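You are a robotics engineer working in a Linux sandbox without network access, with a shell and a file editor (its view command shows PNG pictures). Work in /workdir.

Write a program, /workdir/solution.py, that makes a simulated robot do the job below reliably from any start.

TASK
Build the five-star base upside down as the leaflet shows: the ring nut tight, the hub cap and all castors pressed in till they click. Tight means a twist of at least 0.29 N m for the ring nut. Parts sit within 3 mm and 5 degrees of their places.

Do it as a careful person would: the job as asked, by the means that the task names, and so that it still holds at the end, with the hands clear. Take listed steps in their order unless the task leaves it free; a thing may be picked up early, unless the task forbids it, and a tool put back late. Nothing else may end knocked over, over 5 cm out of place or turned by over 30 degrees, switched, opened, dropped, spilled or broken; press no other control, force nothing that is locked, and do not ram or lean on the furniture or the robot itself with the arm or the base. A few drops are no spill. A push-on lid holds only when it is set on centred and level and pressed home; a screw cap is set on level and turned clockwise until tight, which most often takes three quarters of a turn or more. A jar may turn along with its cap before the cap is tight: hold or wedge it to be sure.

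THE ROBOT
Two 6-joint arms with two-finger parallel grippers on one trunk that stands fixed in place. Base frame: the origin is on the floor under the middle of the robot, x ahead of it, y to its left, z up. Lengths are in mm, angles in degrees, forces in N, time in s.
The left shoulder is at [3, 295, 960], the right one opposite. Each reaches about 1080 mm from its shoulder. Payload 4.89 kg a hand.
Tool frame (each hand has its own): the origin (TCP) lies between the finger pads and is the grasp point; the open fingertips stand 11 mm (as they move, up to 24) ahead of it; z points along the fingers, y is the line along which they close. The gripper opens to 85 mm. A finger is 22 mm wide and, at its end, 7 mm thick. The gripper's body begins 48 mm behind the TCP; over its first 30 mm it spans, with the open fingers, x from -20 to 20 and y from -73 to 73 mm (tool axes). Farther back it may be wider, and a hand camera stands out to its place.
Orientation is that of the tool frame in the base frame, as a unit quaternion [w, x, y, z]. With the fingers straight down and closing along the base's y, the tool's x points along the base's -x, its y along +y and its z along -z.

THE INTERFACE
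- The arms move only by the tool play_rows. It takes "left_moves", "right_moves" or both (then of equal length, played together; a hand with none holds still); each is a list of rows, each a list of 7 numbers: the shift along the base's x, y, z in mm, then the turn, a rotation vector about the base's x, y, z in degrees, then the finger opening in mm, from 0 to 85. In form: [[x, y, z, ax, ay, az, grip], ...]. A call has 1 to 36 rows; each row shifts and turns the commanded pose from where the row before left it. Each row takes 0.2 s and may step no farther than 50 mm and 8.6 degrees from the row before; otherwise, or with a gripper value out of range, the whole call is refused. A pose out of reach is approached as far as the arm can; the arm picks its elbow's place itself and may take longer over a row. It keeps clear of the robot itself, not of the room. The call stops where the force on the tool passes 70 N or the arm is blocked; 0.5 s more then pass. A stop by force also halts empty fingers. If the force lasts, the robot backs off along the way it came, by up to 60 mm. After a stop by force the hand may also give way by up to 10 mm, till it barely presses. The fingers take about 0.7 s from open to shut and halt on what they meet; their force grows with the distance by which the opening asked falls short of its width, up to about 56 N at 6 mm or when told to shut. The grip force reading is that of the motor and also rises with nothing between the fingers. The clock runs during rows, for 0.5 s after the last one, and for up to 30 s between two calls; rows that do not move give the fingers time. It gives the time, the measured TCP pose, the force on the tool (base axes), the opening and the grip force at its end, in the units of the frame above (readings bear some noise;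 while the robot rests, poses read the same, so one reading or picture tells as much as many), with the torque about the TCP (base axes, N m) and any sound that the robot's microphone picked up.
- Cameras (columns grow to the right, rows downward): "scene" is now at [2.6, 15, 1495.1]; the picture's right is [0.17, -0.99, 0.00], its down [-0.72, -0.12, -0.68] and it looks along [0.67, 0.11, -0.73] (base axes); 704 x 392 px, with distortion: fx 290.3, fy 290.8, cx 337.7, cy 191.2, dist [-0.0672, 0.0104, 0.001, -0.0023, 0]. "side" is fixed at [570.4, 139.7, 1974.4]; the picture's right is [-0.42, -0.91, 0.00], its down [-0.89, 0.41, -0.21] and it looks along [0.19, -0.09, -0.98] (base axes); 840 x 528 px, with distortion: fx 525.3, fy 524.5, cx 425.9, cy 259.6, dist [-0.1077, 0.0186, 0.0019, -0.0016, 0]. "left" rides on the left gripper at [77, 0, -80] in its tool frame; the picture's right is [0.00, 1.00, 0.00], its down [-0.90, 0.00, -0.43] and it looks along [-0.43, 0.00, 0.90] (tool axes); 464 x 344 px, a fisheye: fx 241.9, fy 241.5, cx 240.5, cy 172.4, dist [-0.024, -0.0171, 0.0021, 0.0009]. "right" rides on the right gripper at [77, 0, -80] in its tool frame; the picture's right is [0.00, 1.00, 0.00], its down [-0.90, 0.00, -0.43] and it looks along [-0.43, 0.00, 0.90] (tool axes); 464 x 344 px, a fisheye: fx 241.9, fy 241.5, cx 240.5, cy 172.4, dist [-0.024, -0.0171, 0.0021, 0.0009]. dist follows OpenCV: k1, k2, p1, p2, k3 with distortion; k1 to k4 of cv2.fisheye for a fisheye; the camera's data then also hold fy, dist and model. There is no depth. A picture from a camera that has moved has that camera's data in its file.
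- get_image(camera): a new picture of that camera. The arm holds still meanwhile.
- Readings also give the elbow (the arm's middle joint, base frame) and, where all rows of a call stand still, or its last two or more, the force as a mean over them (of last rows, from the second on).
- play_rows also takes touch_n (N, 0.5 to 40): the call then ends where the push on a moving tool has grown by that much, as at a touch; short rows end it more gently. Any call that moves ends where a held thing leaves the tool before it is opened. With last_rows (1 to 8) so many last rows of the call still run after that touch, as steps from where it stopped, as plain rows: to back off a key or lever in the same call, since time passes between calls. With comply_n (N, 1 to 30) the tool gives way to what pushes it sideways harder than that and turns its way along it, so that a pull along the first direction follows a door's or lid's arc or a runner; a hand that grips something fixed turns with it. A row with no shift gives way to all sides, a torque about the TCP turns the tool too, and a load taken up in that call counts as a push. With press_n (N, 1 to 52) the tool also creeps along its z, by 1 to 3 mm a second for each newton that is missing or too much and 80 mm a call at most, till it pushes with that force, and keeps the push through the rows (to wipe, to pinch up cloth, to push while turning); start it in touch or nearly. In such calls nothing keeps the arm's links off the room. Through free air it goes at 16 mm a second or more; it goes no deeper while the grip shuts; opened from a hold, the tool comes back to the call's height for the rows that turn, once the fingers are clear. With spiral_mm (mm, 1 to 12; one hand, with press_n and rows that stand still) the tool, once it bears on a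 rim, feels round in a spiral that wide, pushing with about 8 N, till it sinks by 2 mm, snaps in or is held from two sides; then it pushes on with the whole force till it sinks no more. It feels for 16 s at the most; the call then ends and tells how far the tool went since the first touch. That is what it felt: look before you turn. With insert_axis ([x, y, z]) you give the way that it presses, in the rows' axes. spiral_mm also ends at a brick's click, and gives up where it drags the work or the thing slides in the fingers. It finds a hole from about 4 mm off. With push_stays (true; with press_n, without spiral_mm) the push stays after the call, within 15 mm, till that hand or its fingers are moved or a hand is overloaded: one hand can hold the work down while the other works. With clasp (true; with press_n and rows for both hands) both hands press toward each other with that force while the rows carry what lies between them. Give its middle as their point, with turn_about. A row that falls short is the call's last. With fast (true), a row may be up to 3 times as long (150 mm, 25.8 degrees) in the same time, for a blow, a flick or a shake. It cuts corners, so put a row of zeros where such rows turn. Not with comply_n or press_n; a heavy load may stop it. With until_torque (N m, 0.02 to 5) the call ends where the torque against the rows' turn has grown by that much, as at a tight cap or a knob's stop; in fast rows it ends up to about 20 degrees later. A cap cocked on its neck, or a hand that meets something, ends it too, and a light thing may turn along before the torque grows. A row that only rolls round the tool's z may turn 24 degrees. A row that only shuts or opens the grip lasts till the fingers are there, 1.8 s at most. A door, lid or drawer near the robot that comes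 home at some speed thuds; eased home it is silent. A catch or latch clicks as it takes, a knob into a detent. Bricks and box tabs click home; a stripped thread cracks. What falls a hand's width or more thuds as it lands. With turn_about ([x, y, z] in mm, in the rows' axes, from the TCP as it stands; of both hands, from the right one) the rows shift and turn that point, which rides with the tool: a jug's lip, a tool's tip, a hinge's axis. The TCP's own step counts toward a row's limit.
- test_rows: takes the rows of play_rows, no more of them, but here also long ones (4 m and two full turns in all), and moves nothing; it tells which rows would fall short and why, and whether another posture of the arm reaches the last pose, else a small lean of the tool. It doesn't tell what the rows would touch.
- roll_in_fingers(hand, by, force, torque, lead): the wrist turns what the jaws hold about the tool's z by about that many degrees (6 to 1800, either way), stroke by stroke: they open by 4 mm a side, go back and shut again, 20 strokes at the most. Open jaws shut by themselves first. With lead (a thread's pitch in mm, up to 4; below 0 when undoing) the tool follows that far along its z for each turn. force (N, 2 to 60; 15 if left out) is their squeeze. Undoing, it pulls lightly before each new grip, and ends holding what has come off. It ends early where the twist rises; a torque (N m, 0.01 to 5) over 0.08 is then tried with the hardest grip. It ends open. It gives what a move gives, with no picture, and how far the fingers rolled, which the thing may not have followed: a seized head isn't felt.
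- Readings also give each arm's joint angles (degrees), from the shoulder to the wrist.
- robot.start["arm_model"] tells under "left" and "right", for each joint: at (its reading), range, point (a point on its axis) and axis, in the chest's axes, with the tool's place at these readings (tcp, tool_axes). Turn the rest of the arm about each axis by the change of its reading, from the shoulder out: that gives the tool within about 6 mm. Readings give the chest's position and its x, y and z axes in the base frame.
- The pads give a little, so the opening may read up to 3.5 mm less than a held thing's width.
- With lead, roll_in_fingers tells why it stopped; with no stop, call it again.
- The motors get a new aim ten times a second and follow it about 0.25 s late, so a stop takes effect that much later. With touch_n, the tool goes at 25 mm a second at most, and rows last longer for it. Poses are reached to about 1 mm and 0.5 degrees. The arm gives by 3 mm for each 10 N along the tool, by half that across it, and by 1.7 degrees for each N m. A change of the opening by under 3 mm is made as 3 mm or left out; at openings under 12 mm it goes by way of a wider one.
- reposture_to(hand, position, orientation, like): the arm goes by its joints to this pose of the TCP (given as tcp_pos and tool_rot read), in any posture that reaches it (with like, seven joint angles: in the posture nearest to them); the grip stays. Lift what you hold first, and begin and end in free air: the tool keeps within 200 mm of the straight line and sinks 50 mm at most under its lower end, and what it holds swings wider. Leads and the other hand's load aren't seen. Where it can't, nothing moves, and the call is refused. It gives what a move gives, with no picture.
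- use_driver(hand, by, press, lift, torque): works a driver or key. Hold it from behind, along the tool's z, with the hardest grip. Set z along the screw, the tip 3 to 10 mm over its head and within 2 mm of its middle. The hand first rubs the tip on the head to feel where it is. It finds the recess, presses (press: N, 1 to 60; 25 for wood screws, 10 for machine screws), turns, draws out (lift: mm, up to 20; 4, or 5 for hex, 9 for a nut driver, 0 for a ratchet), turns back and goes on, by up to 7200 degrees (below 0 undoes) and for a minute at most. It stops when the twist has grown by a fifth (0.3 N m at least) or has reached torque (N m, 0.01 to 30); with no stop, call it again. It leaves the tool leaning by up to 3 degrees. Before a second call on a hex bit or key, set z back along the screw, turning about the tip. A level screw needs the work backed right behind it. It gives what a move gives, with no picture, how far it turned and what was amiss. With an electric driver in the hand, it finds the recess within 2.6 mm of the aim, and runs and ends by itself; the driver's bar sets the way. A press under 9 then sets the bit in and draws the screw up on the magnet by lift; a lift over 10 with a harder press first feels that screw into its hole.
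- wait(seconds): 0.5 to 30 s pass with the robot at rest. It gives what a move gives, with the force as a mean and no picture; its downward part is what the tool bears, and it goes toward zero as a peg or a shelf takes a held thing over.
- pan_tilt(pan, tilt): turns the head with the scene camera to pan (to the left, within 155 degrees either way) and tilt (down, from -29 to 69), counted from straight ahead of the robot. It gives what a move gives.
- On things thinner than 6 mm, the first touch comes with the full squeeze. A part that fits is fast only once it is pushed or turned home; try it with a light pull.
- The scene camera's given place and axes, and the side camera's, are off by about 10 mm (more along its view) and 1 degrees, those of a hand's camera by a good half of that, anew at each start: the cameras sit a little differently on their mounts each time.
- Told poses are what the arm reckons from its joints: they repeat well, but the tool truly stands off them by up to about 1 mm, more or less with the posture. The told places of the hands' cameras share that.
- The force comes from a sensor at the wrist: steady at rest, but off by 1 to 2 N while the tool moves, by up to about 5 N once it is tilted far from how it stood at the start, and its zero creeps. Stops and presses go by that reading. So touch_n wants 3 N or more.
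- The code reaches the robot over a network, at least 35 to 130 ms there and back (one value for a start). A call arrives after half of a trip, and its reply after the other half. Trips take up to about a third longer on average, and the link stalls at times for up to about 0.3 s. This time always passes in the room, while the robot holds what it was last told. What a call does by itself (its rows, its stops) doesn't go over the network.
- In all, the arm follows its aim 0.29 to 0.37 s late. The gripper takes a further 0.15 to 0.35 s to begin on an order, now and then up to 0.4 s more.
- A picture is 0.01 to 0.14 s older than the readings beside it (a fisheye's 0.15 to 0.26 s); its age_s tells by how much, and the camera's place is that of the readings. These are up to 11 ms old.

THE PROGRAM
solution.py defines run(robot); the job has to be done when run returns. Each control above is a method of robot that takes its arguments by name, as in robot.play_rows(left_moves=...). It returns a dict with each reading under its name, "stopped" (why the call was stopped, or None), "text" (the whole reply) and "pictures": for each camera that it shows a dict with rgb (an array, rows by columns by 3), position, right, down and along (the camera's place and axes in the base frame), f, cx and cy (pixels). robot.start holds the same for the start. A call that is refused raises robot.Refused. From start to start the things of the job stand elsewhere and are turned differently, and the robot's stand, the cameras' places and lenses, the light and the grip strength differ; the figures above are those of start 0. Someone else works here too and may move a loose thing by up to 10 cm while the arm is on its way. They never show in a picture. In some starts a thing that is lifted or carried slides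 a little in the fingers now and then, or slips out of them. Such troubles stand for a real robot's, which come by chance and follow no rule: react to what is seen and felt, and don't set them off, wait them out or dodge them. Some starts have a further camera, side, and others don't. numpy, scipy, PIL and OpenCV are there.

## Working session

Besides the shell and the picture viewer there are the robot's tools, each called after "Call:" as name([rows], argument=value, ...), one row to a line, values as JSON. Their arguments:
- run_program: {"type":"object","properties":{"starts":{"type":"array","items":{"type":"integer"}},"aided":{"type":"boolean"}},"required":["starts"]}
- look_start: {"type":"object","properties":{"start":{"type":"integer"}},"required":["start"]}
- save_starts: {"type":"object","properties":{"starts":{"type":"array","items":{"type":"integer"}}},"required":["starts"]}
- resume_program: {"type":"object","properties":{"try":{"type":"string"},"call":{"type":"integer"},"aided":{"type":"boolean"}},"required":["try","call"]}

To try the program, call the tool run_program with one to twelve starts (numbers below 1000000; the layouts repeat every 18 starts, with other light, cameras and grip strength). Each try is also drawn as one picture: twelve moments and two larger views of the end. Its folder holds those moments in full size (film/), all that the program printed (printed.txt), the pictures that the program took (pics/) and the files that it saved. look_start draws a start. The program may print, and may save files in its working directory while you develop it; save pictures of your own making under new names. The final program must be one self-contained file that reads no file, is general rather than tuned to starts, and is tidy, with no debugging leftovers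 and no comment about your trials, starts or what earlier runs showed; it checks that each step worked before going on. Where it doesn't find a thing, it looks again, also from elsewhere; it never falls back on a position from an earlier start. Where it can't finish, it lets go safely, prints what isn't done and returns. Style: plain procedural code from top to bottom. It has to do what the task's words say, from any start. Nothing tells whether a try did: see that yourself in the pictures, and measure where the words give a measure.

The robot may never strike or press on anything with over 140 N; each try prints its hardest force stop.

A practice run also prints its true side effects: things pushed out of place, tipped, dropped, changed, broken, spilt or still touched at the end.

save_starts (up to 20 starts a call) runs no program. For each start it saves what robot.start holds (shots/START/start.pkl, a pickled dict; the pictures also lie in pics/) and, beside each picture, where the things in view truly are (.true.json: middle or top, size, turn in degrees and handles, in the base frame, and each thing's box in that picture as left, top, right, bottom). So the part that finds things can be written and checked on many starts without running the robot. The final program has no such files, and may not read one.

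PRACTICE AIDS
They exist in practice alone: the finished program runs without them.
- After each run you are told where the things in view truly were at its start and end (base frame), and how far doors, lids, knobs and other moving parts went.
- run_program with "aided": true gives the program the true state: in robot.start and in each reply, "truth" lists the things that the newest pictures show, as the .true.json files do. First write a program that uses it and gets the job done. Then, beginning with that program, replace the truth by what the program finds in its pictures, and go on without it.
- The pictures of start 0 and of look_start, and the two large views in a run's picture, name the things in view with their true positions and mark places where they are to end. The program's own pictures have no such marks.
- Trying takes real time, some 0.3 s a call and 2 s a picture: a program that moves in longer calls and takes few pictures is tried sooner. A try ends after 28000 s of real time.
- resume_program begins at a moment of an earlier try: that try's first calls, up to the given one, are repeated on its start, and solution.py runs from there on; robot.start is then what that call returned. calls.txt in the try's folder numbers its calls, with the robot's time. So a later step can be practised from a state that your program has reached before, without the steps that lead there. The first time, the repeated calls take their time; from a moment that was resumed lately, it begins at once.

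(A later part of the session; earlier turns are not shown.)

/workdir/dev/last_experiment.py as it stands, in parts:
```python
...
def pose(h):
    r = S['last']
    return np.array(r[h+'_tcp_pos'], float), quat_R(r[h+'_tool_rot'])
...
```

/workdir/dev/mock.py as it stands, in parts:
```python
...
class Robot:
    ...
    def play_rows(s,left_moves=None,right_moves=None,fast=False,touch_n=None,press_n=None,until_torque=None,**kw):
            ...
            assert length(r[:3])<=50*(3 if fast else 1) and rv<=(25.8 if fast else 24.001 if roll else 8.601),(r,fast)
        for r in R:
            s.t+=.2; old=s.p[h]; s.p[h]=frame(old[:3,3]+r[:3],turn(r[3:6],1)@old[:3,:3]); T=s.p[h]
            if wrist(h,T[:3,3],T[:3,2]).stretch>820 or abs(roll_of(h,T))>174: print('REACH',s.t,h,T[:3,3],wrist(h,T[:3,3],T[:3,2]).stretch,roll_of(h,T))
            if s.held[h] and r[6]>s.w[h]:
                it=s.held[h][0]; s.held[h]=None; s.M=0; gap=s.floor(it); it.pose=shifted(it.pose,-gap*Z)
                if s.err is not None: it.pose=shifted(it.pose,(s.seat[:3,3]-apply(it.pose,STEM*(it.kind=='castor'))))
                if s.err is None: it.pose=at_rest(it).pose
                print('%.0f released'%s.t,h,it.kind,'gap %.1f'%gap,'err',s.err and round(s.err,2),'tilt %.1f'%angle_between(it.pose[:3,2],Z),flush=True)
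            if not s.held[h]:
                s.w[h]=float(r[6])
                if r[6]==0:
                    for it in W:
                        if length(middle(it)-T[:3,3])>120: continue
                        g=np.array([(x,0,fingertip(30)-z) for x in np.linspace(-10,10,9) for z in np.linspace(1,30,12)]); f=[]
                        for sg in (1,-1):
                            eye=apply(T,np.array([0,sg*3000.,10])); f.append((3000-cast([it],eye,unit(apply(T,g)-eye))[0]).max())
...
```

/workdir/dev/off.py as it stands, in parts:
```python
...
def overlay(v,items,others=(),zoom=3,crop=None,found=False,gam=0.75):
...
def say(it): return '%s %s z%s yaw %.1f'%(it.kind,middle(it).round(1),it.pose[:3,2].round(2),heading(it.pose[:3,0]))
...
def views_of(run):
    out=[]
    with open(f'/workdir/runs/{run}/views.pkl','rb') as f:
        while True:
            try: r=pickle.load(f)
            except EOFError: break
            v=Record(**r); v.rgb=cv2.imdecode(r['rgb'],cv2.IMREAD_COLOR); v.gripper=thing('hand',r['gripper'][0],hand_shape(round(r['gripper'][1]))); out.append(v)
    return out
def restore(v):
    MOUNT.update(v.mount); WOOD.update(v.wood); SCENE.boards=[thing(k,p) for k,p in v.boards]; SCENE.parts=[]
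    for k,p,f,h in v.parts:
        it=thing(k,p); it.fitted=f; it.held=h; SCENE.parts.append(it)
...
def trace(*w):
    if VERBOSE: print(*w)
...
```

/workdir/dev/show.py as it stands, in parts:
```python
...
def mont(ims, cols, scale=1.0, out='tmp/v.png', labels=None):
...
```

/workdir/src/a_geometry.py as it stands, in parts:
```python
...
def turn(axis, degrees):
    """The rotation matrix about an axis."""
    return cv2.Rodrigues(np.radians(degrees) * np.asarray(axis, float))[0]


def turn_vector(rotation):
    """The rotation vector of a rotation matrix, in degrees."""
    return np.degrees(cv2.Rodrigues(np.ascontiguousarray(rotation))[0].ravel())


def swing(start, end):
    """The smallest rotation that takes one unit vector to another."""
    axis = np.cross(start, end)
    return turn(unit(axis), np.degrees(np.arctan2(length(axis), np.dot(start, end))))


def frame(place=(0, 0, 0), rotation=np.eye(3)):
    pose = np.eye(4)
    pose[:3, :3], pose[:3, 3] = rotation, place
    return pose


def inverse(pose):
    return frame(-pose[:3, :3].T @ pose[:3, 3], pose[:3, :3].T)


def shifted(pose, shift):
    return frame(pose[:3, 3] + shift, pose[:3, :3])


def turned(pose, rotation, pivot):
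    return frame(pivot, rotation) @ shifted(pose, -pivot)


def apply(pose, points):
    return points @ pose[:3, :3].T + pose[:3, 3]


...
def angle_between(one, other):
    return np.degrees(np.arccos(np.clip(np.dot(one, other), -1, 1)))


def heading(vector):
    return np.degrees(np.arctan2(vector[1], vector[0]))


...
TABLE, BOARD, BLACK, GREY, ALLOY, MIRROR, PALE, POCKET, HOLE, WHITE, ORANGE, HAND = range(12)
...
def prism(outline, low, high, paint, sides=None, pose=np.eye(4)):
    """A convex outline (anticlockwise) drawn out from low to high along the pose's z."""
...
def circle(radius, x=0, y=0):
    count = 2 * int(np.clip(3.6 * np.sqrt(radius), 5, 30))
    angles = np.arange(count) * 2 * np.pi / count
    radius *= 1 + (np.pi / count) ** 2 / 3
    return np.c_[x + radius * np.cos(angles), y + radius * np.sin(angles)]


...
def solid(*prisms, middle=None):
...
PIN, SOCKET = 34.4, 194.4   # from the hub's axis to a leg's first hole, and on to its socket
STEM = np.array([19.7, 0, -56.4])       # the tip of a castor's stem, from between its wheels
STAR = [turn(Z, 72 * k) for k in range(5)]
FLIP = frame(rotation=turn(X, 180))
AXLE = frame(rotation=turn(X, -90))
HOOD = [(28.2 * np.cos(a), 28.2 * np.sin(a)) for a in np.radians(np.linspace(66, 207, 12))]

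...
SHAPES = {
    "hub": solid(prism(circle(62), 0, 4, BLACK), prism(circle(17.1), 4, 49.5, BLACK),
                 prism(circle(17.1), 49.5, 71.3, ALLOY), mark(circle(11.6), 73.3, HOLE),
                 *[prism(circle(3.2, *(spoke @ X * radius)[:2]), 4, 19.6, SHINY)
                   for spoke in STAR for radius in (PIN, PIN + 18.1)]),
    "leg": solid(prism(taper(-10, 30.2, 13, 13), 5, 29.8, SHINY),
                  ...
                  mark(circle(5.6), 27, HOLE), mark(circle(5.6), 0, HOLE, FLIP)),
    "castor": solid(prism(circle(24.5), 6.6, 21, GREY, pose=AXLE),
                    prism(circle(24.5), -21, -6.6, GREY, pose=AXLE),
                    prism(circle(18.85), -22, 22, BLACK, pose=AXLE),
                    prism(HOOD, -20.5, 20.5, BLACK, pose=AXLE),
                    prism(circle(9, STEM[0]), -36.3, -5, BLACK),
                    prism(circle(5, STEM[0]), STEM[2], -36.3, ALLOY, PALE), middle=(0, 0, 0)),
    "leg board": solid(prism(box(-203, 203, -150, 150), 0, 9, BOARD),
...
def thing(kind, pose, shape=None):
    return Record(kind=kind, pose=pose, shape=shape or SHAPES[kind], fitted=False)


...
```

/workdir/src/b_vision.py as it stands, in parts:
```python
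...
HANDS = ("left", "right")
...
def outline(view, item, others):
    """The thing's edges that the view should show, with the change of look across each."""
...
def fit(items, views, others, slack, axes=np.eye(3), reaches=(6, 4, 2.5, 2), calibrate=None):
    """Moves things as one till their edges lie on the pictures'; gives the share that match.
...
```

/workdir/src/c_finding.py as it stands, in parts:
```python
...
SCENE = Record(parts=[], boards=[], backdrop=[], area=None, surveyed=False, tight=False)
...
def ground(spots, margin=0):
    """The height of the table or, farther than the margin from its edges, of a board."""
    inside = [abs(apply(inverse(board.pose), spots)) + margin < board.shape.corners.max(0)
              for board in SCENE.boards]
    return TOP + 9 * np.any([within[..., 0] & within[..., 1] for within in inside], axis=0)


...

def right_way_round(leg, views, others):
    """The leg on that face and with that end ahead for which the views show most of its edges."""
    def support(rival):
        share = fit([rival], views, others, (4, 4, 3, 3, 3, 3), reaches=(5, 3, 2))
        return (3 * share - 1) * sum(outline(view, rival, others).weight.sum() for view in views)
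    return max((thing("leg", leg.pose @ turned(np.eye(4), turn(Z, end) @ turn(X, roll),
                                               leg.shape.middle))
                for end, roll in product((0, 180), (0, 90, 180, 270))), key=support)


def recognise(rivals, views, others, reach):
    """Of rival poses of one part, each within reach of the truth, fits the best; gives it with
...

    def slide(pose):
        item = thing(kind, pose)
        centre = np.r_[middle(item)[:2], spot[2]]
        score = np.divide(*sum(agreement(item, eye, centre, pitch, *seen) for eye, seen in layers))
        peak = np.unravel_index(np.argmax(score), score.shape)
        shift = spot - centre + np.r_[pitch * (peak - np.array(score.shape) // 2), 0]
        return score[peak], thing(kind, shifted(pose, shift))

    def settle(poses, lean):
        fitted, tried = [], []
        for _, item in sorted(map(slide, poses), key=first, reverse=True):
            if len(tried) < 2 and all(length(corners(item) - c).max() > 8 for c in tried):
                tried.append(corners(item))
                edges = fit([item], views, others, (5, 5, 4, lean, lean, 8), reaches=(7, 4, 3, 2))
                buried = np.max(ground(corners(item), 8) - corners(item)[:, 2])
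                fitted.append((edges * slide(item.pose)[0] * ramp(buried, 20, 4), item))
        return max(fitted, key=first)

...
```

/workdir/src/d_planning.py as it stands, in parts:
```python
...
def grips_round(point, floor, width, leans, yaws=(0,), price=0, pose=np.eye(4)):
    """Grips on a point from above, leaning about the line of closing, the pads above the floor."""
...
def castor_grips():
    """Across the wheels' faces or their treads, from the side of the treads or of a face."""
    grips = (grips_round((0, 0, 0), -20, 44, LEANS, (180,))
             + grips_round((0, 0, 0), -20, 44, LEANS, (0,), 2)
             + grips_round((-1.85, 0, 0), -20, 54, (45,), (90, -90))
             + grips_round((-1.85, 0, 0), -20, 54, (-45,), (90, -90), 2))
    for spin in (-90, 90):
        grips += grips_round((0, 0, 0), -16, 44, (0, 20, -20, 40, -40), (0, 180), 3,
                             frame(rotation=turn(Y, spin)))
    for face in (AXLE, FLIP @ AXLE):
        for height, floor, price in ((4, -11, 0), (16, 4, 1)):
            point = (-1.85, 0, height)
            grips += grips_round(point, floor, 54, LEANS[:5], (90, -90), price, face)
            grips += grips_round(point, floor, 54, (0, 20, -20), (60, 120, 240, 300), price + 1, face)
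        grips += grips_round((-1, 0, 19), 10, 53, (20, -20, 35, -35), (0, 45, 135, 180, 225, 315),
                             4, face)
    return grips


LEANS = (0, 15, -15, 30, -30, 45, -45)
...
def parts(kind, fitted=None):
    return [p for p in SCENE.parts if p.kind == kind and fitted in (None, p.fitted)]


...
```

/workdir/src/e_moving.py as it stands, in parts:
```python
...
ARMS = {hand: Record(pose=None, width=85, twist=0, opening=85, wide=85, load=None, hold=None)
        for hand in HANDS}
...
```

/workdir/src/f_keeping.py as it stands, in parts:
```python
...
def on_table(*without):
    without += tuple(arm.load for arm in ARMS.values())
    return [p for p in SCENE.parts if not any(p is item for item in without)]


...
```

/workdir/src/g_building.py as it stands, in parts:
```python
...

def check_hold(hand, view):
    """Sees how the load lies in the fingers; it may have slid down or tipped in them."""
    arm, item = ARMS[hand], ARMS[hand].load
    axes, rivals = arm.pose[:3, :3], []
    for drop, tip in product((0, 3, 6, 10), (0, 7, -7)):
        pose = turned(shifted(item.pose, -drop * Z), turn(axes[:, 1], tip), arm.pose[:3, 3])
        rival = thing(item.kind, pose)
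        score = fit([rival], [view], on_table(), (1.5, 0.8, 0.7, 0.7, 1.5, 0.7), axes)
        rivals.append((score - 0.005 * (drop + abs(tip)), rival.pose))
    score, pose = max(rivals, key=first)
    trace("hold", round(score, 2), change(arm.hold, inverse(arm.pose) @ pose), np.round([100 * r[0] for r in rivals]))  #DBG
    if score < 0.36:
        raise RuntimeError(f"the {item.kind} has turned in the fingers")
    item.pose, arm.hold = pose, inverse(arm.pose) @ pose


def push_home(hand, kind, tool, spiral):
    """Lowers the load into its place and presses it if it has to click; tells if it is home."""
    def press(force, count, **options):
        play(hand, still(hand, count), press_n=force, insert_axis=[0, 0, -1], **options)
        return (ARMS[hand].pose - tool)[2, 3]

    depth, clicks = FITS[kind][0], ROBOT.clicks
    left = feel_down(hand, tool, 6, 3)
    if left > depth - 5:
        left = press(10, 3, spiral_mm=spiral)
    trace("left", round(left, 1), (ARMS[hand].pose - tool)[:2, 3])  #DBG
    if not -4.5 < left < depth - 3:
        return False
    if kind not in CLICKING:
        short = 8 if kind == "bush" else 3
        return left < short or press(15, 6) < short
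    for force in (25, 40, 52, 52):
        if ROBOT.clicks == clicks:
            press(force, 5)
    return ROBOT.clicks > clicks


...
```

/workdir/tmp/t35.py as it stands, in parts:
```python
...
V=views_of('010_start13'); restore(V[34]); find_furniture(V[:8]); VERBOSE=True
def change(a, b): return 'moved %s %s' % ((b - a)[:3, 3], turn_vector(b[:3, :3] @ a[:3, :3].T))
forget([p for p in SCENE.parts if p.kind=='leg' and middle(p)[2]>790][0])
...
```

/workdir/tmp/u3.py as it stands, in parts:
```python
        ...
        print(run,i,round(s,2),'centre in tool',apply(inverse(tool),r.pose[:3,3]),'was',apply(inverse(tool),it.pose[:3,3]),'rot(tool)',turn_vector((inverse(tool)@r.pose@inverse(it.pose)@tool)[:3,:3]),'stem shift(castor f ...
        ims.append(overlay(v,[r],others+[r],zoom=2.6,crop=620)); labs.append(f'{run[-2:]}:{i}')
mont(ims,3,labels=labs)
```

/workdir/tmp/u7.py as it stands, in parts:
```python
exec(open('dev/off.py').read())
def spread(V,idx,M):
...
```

```bash
cd /workdir && python3 - <<'E'
import re
p='src/a_geometry.py'; s=open(p).read()
s=s.replace("STEM = np.array([19.7, 0, -56.4])       #","STEM = np.array([20, 0, -56.4])         #")
s=s.replace("HOOD = [(28.2 * np.cos(a), 28.2 * np.sin(a))","HOOD = [(28 * np.cos(a), 28 * np.sin(a))")
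s=s.replace('''solid(prism(circle(24.5), 6.6, 21, GREY, pose=AXLE),
                    prism(circle(24.5), -21, -6.6, GREY, pose=AXLE),
                    prism(circle(18.85), -22, 22, BLACK, pose=AXLE),
                    prism(HOOD, -20.5, 20.5, BLACK, pose=AXLE),
                    prism(circle(9, STEM[0]), -36.3, -5, BLACK),
                    prism(circle(5, STEM[0]), STEM[2], -36.3, ALLOY, PALE), middle=(0, 0, 0)),''','''solid(prism(circle(24.85), 6.8, 19.9, GREY, pose=AXLE),
                    prism(circle(24.85), -19.9, -6.8, GREY, pose=AXLE),
                    prism(circle(18.95), -21.6, 21.6, BLACK, pose=AXLE),
                    prism(HOOD, -20, 20, BLACK, pose=AXLE),
                    prism(circle(9.1, STEM[0]), -36, -5, BLACK),
                    prism(circle(5.1, STEM[0]), STEM[2], -36, ALLOY, PALE), middle=(0, 0, 0)),''')
open(p,'w').write(s)
E
cat > tmp/u8.py <<'E'
exec(open('dev/off.py').read())
import re
src=open('src/c_finding.py').read()
variants={'plain':src,
 'boards':src.replace("edges = fit([item], views, others, (5","edges = fit([item], views, others + SCENE.boards[1:], (5"),
 'tilt':src.replace("fitted.append((edges * slide","edges *= 1 - 0.3 * (kind == 'castor' and 10 < angle_between(item.pose[:3, 2], Z) < 36)\n                fitted.append((edges * slide")}
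variants['both']=variants['tilt'].replace("edges = fit([item], views, others, (5","edges = fit([item], views, others + SCENE.boards[1:], (5")
for a in sys.argv[1:]:
    run,i=a.split(':'); V=views_of(run); vs=[V[int(i)],V[int(i)+1]]
    for name,s in variants.items():
        exec(s); restore(vs[1]); it=max(parts('castor',False),key=lambda p:p.pose[2,3]); t0=time.time()
        m,seen=recognise([it],vs,[p for p in SCENE.parts if p is not it],16); print(run,name,round(m,2),say(seen),'tilt %.1f'%angle_between(seen.pose[:3,2],Z),'stem on board',apply(inverse(SCENE.boards[1].pose)@seen.pose,STEM),'%.1fs'%(time.time()-t0))
E
python3 tmp/u8.py 011_start16:74 011_start19:110 011_start21:97
```

```text
011_start16 plain 0.62 castor [ 869.5 -259.9  808.8] z[-0.01  0.49  0.87] yaw 90.4 tilt 29.1 stem on board [ 96.96 -15.87   9.81] 0.9s
011_start16 boards 0.62 castor [ 869.5 -259.9  808.8] z[-0.01  0.49  0.87] yaw 90.4 tilt 29.1 stem on board [ 96.96 -15.87   9.81] 0.9s
011_start16 tilt 0.59 castor [ 869.5 -260.   808.9] z[-0.01 -0.01  1.  ] yaw 90.3 tilt 0.9 stem on board [96.96 14.67 12.76] 1.9s
011_start16 both 0.59 castor [ 869.5 -260.   808.8] z[-0.01 -0.02  1.  ] yaw 90.3 tilt 1.1 stem on board [96.86 14.95 12.78] 2.1s
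011_start19 plain 0.64 castor [ 834.6 -223.8  809. ] z[0.   0.34 0.94] yaw 89.9 tilt 19.8 stem on board [95.41 -7.09  9.16] 0.9s
011_start19 boards 0.64 castor [ 834.5 -223.7  808.9] z[0.01 0.16 0.99] yaw 90.1 tilt 9.4 stem on board [94.98  3.82 10.01] 0.9s
011_start19 tilt 0.6 castor [ 834.7 -224.1  808.5] z[-0.01 -0.03  1.  ] yaw 89.8 tilt 1.9 stem on board [96.07 14.74 12.8 ] 1.9s
011_start19 both 0.64 castor [ 834.5 -223.7  808.9] z[0.01 0.16 0.99] yaw 90.1 tilt 9.4 stem on board [94.98  3.82 10.01] 0.9s
011_start21 plain 0.64 castor [ 798.8 -189.   808.1] z[-0.01  0.27  0.96] yaw 90.2 tilt 15.5 stem on board [95.04 -3.8   8.43] 0.8s
011_start21 boards 0.63 castor [ 798.8 -188.9  808.4] z[-0.01  0.12  0.99] yaw 90.2 tilt 7.1 stem on board [95.05  5.01  9.97] 0.9s
011_start21 tilt 0.57 castor [ 798.8 -189.   808.2] z[-0.01 -0.03  1.  ] yaw 90.2 tilt 1.9 stem on board [95.17 13.83 12.48] 0.8s
011_start21 both 0.63 castor [ 798.8 -188.9  808.4] z[-0.01  0.12  0.99] yaw 90.2 tilt 7.1 stem on board [95.05  5.01  9.97] 0.9s
```

```bash
cd /workdir && python3 - <<'E'
p='src/c_finding.py'; s=open(p).read()
s=s.replace('''def right_way_round(leg, views, others):
    """The leg on that face and with that end ahead for which the views show most of its edges."""
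    def support(rival):
        share = fit([rival], views, others, (4, 4, 3, 3, 3, 3), reaches=(5, 3, 2))
        return (3 * share - 1) * sum(outline(view, rival, others).weight.sum() for view in views)
    return max((thing("leg", leg.pose @ turned(np.eye(4), turn(Z, end) @ turn(X, roll),
                                               leg.shape.middle))
                for end, roll in product((0, 180), (0, 90, 180, 270))), key=support)
''','''def support(item, views, others, share):
    """How much speaks for a pose with that share of matching edges: more edges count more."""
    return (3 * share - 1) * sum(outline(view, item, others).weight.sum() for view in views)


def right_way_round(leg, views, others):
    """The leg on that face and with that end ahead for which the views show most of its edges."""
    rivals = [thing("leg", leg.pose @ turned(np.eye(4), turn(Z, end) @ turn(X, roll),
                                             leg.shape.middle))
              for end, roll in product((0, 180), (0, 90, 180, 270))]
    return max(rivals, key=lambda rival: support(
        rival, views, others, fit([rival], views, others, (4, 4, 3, 3, 3, 3), reaches=(5, 3, 2))))
''')
s=s.replace('''    def slide(pose):
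        item = thing(kind, pose)
''','''    def slide(pose):
        if kind == "castor" and pose[2, 2] > 0.8:       # it stands in a post, its stem hidden
            pose = turned(pose, swing(pose[:3, 2], Z), pose[:3, 3])
        item = thing(kind, pose)
''')
s=s.replace('''                edges = fit([item], views, others, (5, 5, 4, lean, lean, 8), reaches=(7, 4, 3, 2))
''','''                tilt = min(lean, 2) if item.pose[2, 2] > 0.999 else lean
                edges = fit([item], views, others, (5, 5, 4, tilt, tilt, 8), reaches=(7, 4, 3, 2))
''')
open(p,'w').write(s)

p='src/d_planning.py'; s=open(p).read()
s=s.replace('''             + grips_round((-1.85, 0, 0), -20, 54, (45,), (90, -90))
             + grips_round((-1.85, 0, 0), -20, 54, (-45,), (90, -90), 2))''','''             + grips_round((1.7, 0, 0), -17, 54, (45,), (90, -90))
             + grips_round((1.7, 0, 0), -17, 54, (-45,), (90, -90), 2))''')
open(p,'w').write(s)

p='src/g_building.py'; s=open(p).read()
a=s.index('def check_hold'); b=s.index('def push_home')
s=s[:a]+'''def check_hold(hand, view):
    """Sees how the load lies in the fingers; it may have slid down or turned in them."""
    arm, item = ARMS[hand], ARMS[hand].load
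    axes, pads = arm.pose[:3, :3], apply(arm.pose, 6 * Z)
    slack, spins, rivals = (1.5, 0.8, 0.7, 0.7, 1.5, 0.7), [0], []
    if item.kind == "castor":           # it rolls easily about its axle
        slack, spins = (2, 2, 2, 3, 3, 3), (0, 10, -10, 20, -20, 32, -32)
    for spin, drop, tip in product(spins, (0, 3, 6, 10), (0, 7, -7)):
        if abs(spin) < 15 or not (drop or tip):
            pose = shifted(item.pose @ frame(rotation=turn(Y, spin)), -drop * Z)
            rival = thing(item.kind, turned(pose, turn(axes[:, 1], tip), pads))
            share = fit([rival], [view], on_table(), slack, axes)
            merit = support(rival, [view], on_table(), share - 0.005 * (drop + abs(tip)))
            rivals.append((merit, share, rival.pose))
    _, share, pose = max(rivals, key=first)
    trace("hold", round(share, 2), change(arm.hold, inverse(arm.pose) @ pose))  #DBG
    if share < 0.4:
        raise RuntimeError(f"the {item.kind} has turned in the fingers")
    item.pose, arm.hold = pose, inverse(arm.pose) @ pose


'''+s[b:]
open(p,'w').write(s)
E
sed -n '/^def castor_grips/,/^LEANS/p' src/d_planning.py
cat > tmp/u9.py <<'E'
exec(open('dev/off.py').read())
VERBOSE=True
def change(a, b): return 'moved %s %s' % ((b - a)[:3, 3], turn_vector(b[:3, :3] @ a[:3, :3].T))
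ims=[];labs=[]
for a in sys.argv[1:]:
    run,idx=a.split(':'); V=views_of(run)
    for i in map(int,idx.split(',')) if idx else [i for i,v in enumerate(V) if any(h and k!='castor' for k,p,f,h in v.parts)]:
        v=V[i]; restore(v); it=[p for p in SCENE.parts if p.held][0]; arm=ARMS[v.hand]; ARMS[HANDS[v.hand=='left']].load=None
        arm.pose=v.gripper.pose; arm.load=it; arm.hold=inverse(arm.pose)@it.pose; t0=time.time(); print(run,i,it.kind,end=' ')
        try: check_hold(v.hand,v)
        except RuntimeError as e: print(e)
        if idx: print('      %.1fs centre'%(time.time()-t0),arm.hold[:3,3])
        ims.append(overlay(v,[it],SCENE.parts,zoom=1.6,crop=400)); labs.append(f'{run[-2:]}:{i}')
mont(ims,5,labels=labs)
E
python3 tmp/u8.py 011_start16:74 011_start19:110 011_start21:97 | grep plain
python3 tmp/u9.py 011_start16:76,77,117,131,141,156,162,176,190 011_start19:112,113,127,133,147,165,180 011_start21:99,100,115,119,123,139,154,168,183
```

```text
def castor_grips():
    """Across the wheels' faces or their treads, from the side of the treads or of a face."""
    grips = (grips_round((0, 0, 0), -20, 44, LEANS, (180,))
             + grips_round((0, 0, 0), -20, 44, LEANS, (0,), 2)
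             + grips_round((1.7, 0, 0), -17, 54, (45,), (90, -90))
             + grips_round((1.7, 0, 0), -17, 54, (-45,), (90, -90), 2))
    for spin in (-90, 90):
        grips += grips_round((0, 0, 0), -16, 44, (0, 20, -20, 40, -40), (0, 180), 3,
                             frame(rotation=turn(Y, spin)))
    for face in (AXLE, FLIP @ AXLE):
        for height, floor, price in ((4, -11, 0), (16, 4, 1)):
            point = (-1.85, 0, height)
            grips += grips_round(point, floor, 54, LEANS[:5], (90, -90), price, face)
            grips += grips_round(point, floor, 54, (0, 20, -20), (60, 120, 240, 300), price + 1, face)
        grips += grips_round((-1, 0, 19), 10, 53, (20, -20, 35, -35), (0, 45, 135, 180, 225, 315),
                             4, face)
    return grips


LEANS = (0, 15, -15, 30, -30, 45, -45)
011_start16 plain 0.62 castor [ 869.5 -260.   808.7] z[-0.01  0.64  0.77] yaw 90.4 tilt 39.5 stem on board [ 97.1  -26.37  12.41] 0.9s
011_start19 plain 0.66 castor [ 834.7 -223.9  808.5] z[0.   0.62 0.78] yaw 90.3 tilt 38.6 stem on board [ 95.48 -26.5   11.94] 0.9s
011_start21 plain 0.63 castor [ 798.8 -189.   808.1] z[-0.01  0.64  0.77] yaw 90.3 tilt 40.0 stem on board [ 95.1  -28.88  12.03] 0.9s
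011_start16 76 castor hold 0.67 moved [ 0.48 -0.42 -0.98] [ 0.98 21.38  0.03]
      0.9s centre [ 0.92 -0.09  6.89]
011_start16 77 castor hold 0.62 moved [-1.85  0.27 -3.71] [ 0.12 33.01  0.58]
      1.0s centre [-2.3   0.2   3.88]
011_start16 117 castor hold 0.76 moved [1.42 3.57 0.72] [-1.81 -0.04  4.12]
      0.8s centre [0.56 1.88 5.57]
011_start16 131 castor hold 0.75 moved [ 0.22  3.22 -0.17] [-1.39 -0.13  2.01]
      0.7s centre [0.65 2.02 5.51]
011_start16 141 castor hold 0.83 moved [ 1.24 -2.92  0.33] [ 1.38  0.   -1.84]
      0.8s centre [ 1.31 -1.25  6.14]
011_start16 156 castor hold 0.82 moved [ 0.54 -3.3  -0.43] [ 1.35  0.26 -1.85]
      0.7s centre [ 0.82 -1.28  5.51]
011_start16 162 castor hold 0.75 moved [1.64 4.23 0.77] [-1.26  0.63  1.5 ]
      0.8s centre [0.9  2.06 6.64]
011_start16 176 castor hold 0.74 moved [ 0.29  3.19 -0.4 ] [-1.68 -1.03  4.19]
      0.9s centre [0.38 1.71 4.72]
011_start16 190 castor hold 0.72 moved [ 0.41  3.06 -0.22] [-1.91 -0.82  4.09]
      0.9s centre [0.35 1.73 5.28]
011_start19 112 castor hold 0.75 moved [-0.48 -0.64 -1.25] [-0.41 19.75 -0.46]
      0.9s centre [-0.98 -0.06  5.7 ]
011_start19 113 castor hold 0.36 moved [-2.38  0.   -1.68] [ -0.24 -20.11   0.5 ]
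the castor has turned in the fingers
      0.9s centre [-2.13  0.1   6.36]
011_start19 127 castor hold 0.63 moved [ 0.3  -0.38  0.05] [  1.89 -30.24   0.71]
      1.2s centre [ 0.39 -1.02  7.03]
011_start19 133 castor hold 0.6 moved [ 0.63  3.84 -0.45] [-0.97  0.24  1.85]
      0.8s centre [0.63 2.04 4.39]
011_start19 147 castor hold 0.63 moved [-0.29  3.43 -0.81] [-1.21 -0.58  5.01]
      0.8s centre [-0.45  1.27  4.35]
011_start19 165 castor hold 0.73 moved [ 0.2   3.42 -1.11] [-1.1  0.5  2.4]
      0.8s centre [0.24 1.92 4.18]
011_start19 180 castor hold 0.7 moved [ 0.5   3.65 -1.05] [-0.92  0.26  2.31]
      0.8s centre [0.16 1.79 4.51]
011_start21 99 castor hold 0.59 moved [-1.4   0.74 -1.65] [ 0.87 30.58 -1.03]
      0.9s centre [-0.31  0.58  5.11]
011_start21 100 castor hold 0.58 moved [-0.2   0.33 -0.72] [ 0.53 31.6  -0.78]
      0.9s centre [-0.68  0.56  5.53]
011_start21 115 castor hold 0.66 moved [1.07 0.13 0.23] [ 0.36 -0.35 -0.22]
      0.8s centre [1.39 0.76 7.63]
011_start21 119 castor hold 0.74 moved [0.71 3.03 0.55] [-0.72  0.23  1.6 ]
      0.9s centre [0.23 1.44 6.31]
011_start21 123 castor hold 0.19 moved [-1.44  0.95 -0.26] [-6.65 -0.7   6.51]
the castor has turned in the fingers
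      1.2s centre [-0.02 -2.1   5.24]
011_start21 139 castor hold 0.76 moved [ 0.04  2.53 -0.37] [-1.37 -0.68  3.78]
      0.8s centre [-0.23  0.98  5.26]
011_start21 154 castor hold 0.72 moved [ 0.2   3.04 -0.38] [-1.27 -0.61  4.26]
      0.8s centre [-0.15  0.72  5.08]
011_start21 168 castor hold 0.76 moved [ 0.66  2.74 -0.41] [-1.41 -0.55  4.24]
      0.7s centre [0.56 1.13 5.02]
011_start21 183 castor hold 0.82 moved [1.29 2.69 0.14] [-1.73  1.03  1.71]
      0.7s centre [1.22 1.35 5.16]
```

View /workdir/tmp/v.png

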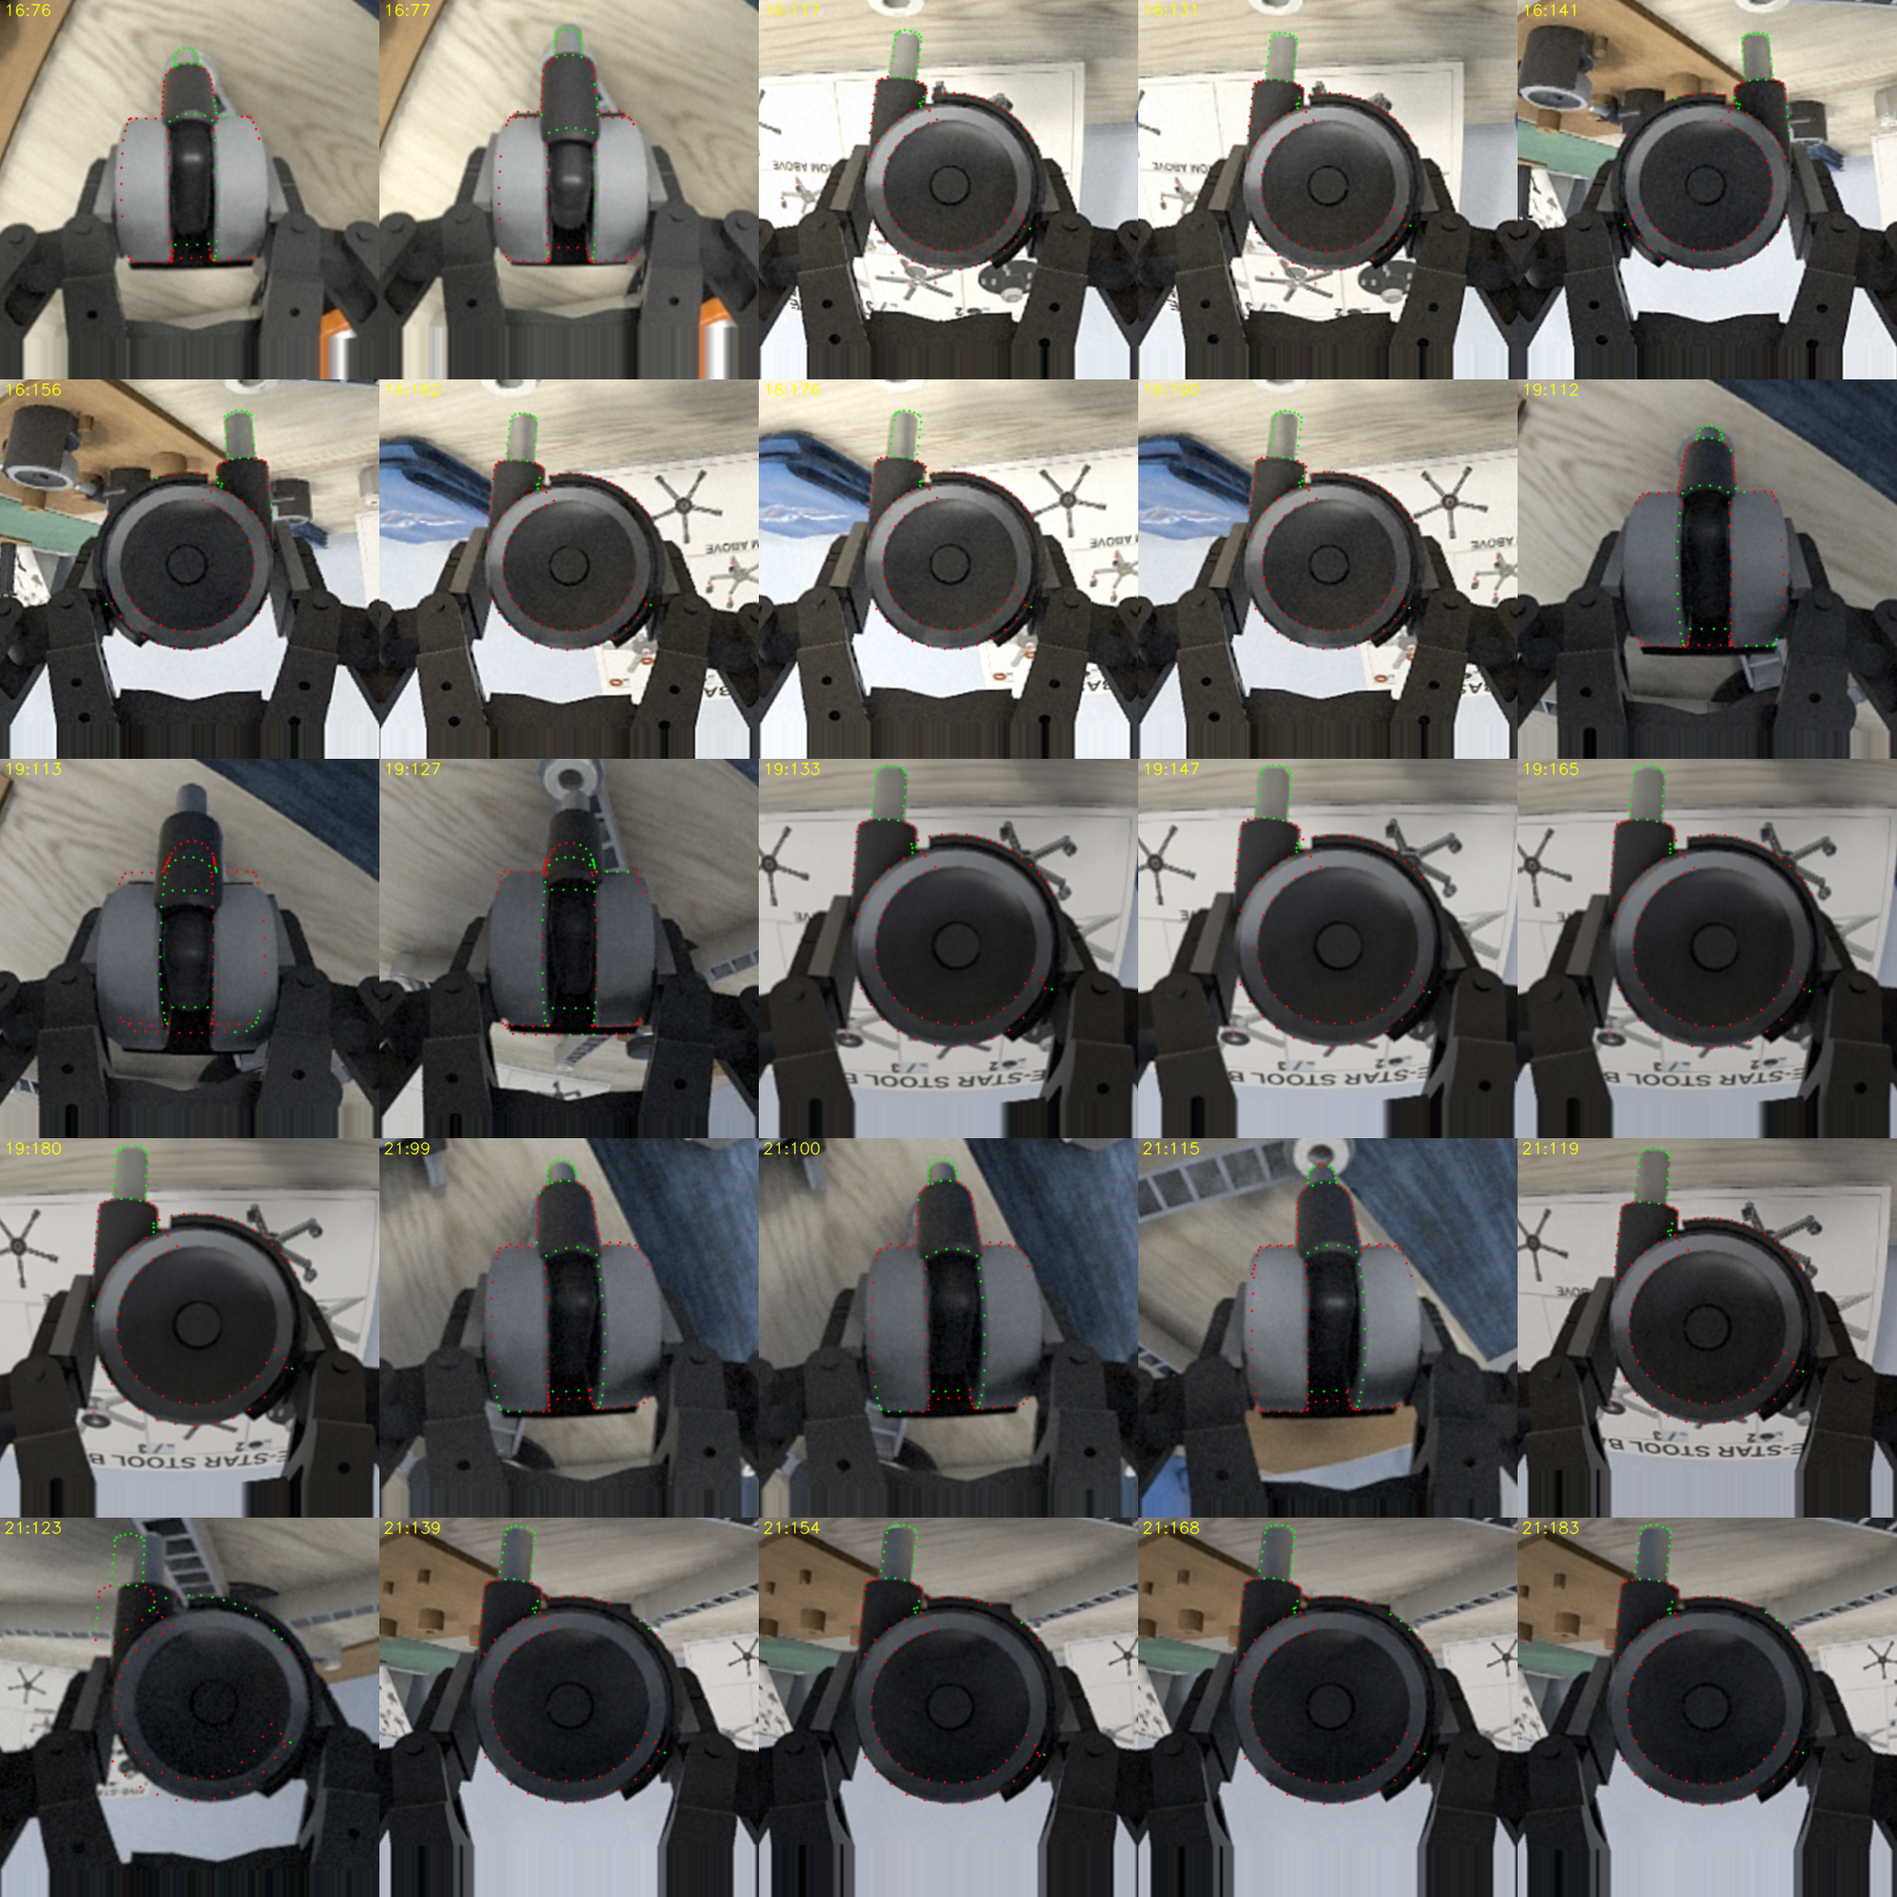

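```bash
cd /workdir && python3 - <<'E'
p='src/c_finding.py'; s=open(p).read()
s=s.replace('''        if kind == "castor" and pose[2, 2] > 0.8:       # it stands in a post, its stem hidden
            pose = turned(pose, swing(pose[:3, 2], Z), pose[:3, 3])
''','''        if kind == "castor" and abs(pose[2, 1]) < 0.5 and pose[2, 3] > ground(spot) + 42:
            pose = frame(pose[:3, 3], turn(Z, heading(pose[:3, 1]) - 90))   # upright in a post
''')
open(p,'w').write(s)
p='src/g_building.py'; s=open(p).read()
s=s.replace('''            merit = support(rival, [view], on_table(), share - 0.005 * (drop + abs(tip)))
            rivals.append((merit, share, rival.pose))
''','''            doubt = 0.005 * (drop + abs(tip) + abs(spin))
            rivals.append((support(rival, [view], on_table(), share - doubt), share, rival.pose))
''')
open(p,'w').write(s)
E
cat > tmp/u10.py <<'E'
exec(open('dev/off.py').read())
def make(R,yi,yo,yd,yh=20):
    return solid(prism(circle(R),yi,yo,GREY,pose=AXLE),prism(circle(R),-yo,-yi,GREY,pose=AXLE),prism(circle(18.95),-yd,yd,BLACK,pose=AXLE),prism(HOOD,-yh,yh,BLACK,pose=AXLE),
       prism(circle(9.1,20),-36,-5,BLACK),prism(circle(5.1,20),-56.4,-36,ALLOY,PALE),middle=(0,0,0))
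cases={'011_start16':(117,131,141,156,162,176),'011_start19':(127,133,147,165,180),'011_start21':(115,119,139,154,168,183)}
VV={r:views_of(r) for r in cases}
def trace(*w): global LAST; LAST=w
def change(a,b): return ''
for dims in ((24.85,6.8,19.9,21.6),(24.5,6.6,21,22),(24.7,6.7,20.6,21.5),(24.6,6.6,20.8,21.5),(24.8,6.7,20.2,21.1)):
    SHAPES['castor']=make(*dims); out=[]
    for run,idx in cases.items():
        for i in idx:
            v=VV[run][i]; restore(v); it=[p for p in SCENE.parts if p.held][0]; arm=ARMS[v.hand]; ARMS[HANDS[v.hand=='left']].load=None
            arm.pose=v.gripper.pose; arm.load=it; h=inverse(arm.pose)@it.pose
            if abs(h[1,0])>.9: h=h@frame(-3.55*X); it.pose=arm.pose@h
            arm.hold=h; check_hold(v.hand,v); out.append((LAST[1],*(apply(inverse(h)@arm.hold,STEM)-STEM),*turn_vector((inverse(h)@arm.hold)[:3,:3]),*(inverse(h)@arm.hold)[:3,3]))
    out=np.array(out); print(dims,'share',out[:,0].mean().round(3),out[:,0].min(),'mean',out[:,1:].mean(0),'sd',out[:,1:].std(0))
    if dims[0]==24.7: print(out)
E
python3 tmp/u8.py 011_start16:74 011_start19:110 011_start21:97 | grep plain; python3 tmp/u10.py
```

```text
011_start16 plain 0.59 castor [ 869.5 -260.   808.8] z[-0.01 -0.01  1.  ] yaw 90.4 tilt 1.0 stem on board [96.89 14.81 12.68] 0.8s
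011_start19 plain 0.59 castor [ 834.7 -223.9  808.7] z[-0.   -0.02  1.  ] yaw 89.6 tilt 1.3 stem on board [96.05 14.32 12.77] 0.8s
011_start21 plain 0.56 castor [ 798.7 -188.9  808.3] z[-0.01 -0.02  1.  ] yaw 90.2 tilt 1.4 stem on board [95.06 13.43 12.41] 0.9s
(24.85, 6.8, 19.9, 21.6) share 0.751 0.55 mean [-1.96 -0.9  -1.04 -0.41  1.87 -0.02 -0.11 -0.49 -0.43] sd [0.97 0.9  0.67 0.48 0.65 0.37 0.5  0.53 0.63]
(24.5, 6.6, 21, 22) share 0.723 0.65 mean [-1.88 -0.92 -0.93 -0.43  1.78 -0.03 -0.12 -0.48 -0.35] sd [1.25 0.91 0.79 0.42 1.04 0.37 0.49 0.55 0.65]
(24.7, 6.7, 20.6, 21.5) share 0.715 0.58 mean [-1.91 -0.81 -0.96 -0.25  1.83 -0.11 -0.09 -0.53 -0.35] sd [1.14 0.87 0.74 0.35 0.84 0.34 0.52 0.6  0.65]
[[ 0.72 -3.49 -1.   -2.47 -0.21  2.86 -0.04 -0.65 -0.77 -1.54]
 [ 0.73 -1.98 -0.43 -0.77 -0.1   2.13  0.19  0.13 -0.39 -0.07]
 [ 0.77 -1.58  0.88 -1.82  0.23  1.92 -0.47  0.32  0.81 -1.19]
 [ 0.77 -1.96  1.2  -0.79  0.53  1.93 -0.48 -0.05  0.83 -0.15]
 [ 0.72 -2.84 -1.09 -2.22 -0.26  2.04  0.18 -0.82 -0.89 -1.55]
 [ 0.75 -2.35 -0.65 -0.91 -0.32  1.98  0.38 -0.39 -0.46 -0.26]
 [ 0.58 -0.44 -1.36 -0.05 -0.51 -0.15 -0.53 -0.59 -0.67 -0.11]
 [ 0.66 -2.61 -1.24 -0.78  0.    2.24 -0.53 -0.4  -1.07 -0.04]
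 [ 0.69 -3.38 -1.56 -0.22 -0.28  2.52 -0.39 -0.88 -1.15  0.6 ]
 [ 0.67 -2.27 -1.71 -0.13 -0.56  2.25 -0.52 -0.03 -0.99  0.61]
 [ 0.66 -2.31 -1.74 -0.32 -0.35  2.05 -0.57 -0.27 -1.2   0.36]
 [ 0.68  1.55  0.43  0.1   0.35 -0.5   0.23  1.06 -0.   -0.08]
 [ 0.71 -1.   -0.64 -1.44 -0.44  1.37 -0.14  0.35 -0.16 -0.98]
 [ 0.76 -1.68 -0.67 -0.72 -0.48  2.    0.27  0.3  -0.28 -0.06]
 [ 0.76 -2.38 -1.11 -0.86 -0.49  2.01  0.12 -0.39 -0.66 -0.2 ]
 [ 0.74 -2.23 -1.46 -1.2  -0.58  2.24  0.12 -0.01 -0.93 -0.46]
 [ 0.78 -1.52 -1.67 -1.68 -0.81  2.29  0.25  0.74 -0.95 -0.93]]
(24.6, 6.6, 20.8, 21.5) share 0.719 0.61 mean [-1.91 -0.84 -0.93 -0.25  1.82 -0.08 -0.11 -0.57 -0.33] sd [1.18 0.88 0.75 0.31 0.93 0.38 0.5  0.64 0.65]
(24.8, 6.7, 20.2, 21.1) share 0.715 0.56 mean [-1.97 -0.76 -0.99 -0.13  1.91 -0.14 -0.08 -0.59 -0.36] sd [0.98 0.83 0.68 0.27 0.67 0.31 0.51 0.65 0.64]
```

```bash
cd /workdir && python3 - <<'E'
p='src/a_geometry.py'; s=open(p).read()
s=s.replace("circle(24.85), 6.8, 19.9","circle(24.7), 6.7, 20.6").replace("circle(24.85), -19.9, -6.8","circle(24.7), -20.6, -6.7").replace("-21.6, 21.6","-21.5, 21.5")
open(p,'w').write(s)
p='src/d_planning.py'; s=open(p).read()
a=s.index('def castor_grips'); b=s.index('LEANS = ')
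s=s[:a]+'''def castor_grips():
    """Across the wheels' faces or their treads, from the side of the treads or of a face."""
    grips = (grips_round((0, 0, 0), -20, 44, LEANS, (180,))
             + grips_round((0, 0, 0), -20, 44, LEANS, (0,), 4)
             + grips_round((1.7, 0, 0), -17, 54, (45,), (90, -90))
             + grips_round((1.7, 0, 0), -17, 54, (-45,), (90, -90), 2))
    for spin in (-90, 90):
        grips += grips_round((0, 0, 0), -16, 44, (0, 20, -20, 40, -40), (0, 180), 3,
                             frame(rotation=turn(Y, spin)))
    for face, side in ((AXLE, 1), (FLIP @ AXLE, -1)):
        past_stem = side * np.array([30, 60, 210, 240])
        for height, floor, price in ((4, -11, 0), (16, 4, 1)):
            grips += grips_round((1.7, 0, height), floor, 54, LEANS[:5], (90, -90), price, face)
            grips += grips_round((0, 0, height), floor, 52, (0, 20, -20), past_stem, price + 1, face)
        grips += grips_round((0, 0, 19), 10, 52, (20, -20, 35, -35), (0, 45, 135, 180, 225, 315),
                             4, face)
    return grips


'''+s[b:]
open(p,'w').write(s)
E
ls runs/011_start17/film | head -20; python3 - <<'E'
import cv2,glob
fs=[sorted(glob.glob(f'/workdir/runs/011_start{s}/film/*'))[-1] for s in (17,19)]
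print(fs,[cv2.imread(f).shape for f in fs])
E
```

```text
00_0s.png
01_40s.png
02_98s.png
03_162s.png
04_236s.png
05_328s.png
06_457s.png
07_646s.png
08_839s.png
09_1048s.png
10_1225s.png
11_1392s.png
['/workdir/runs/011_start17/film/11_1392s.png', '/workdir/runs/011_start19/film/11_1286s.png'] [(400, 640, 3), (400, 640, 3)]
```

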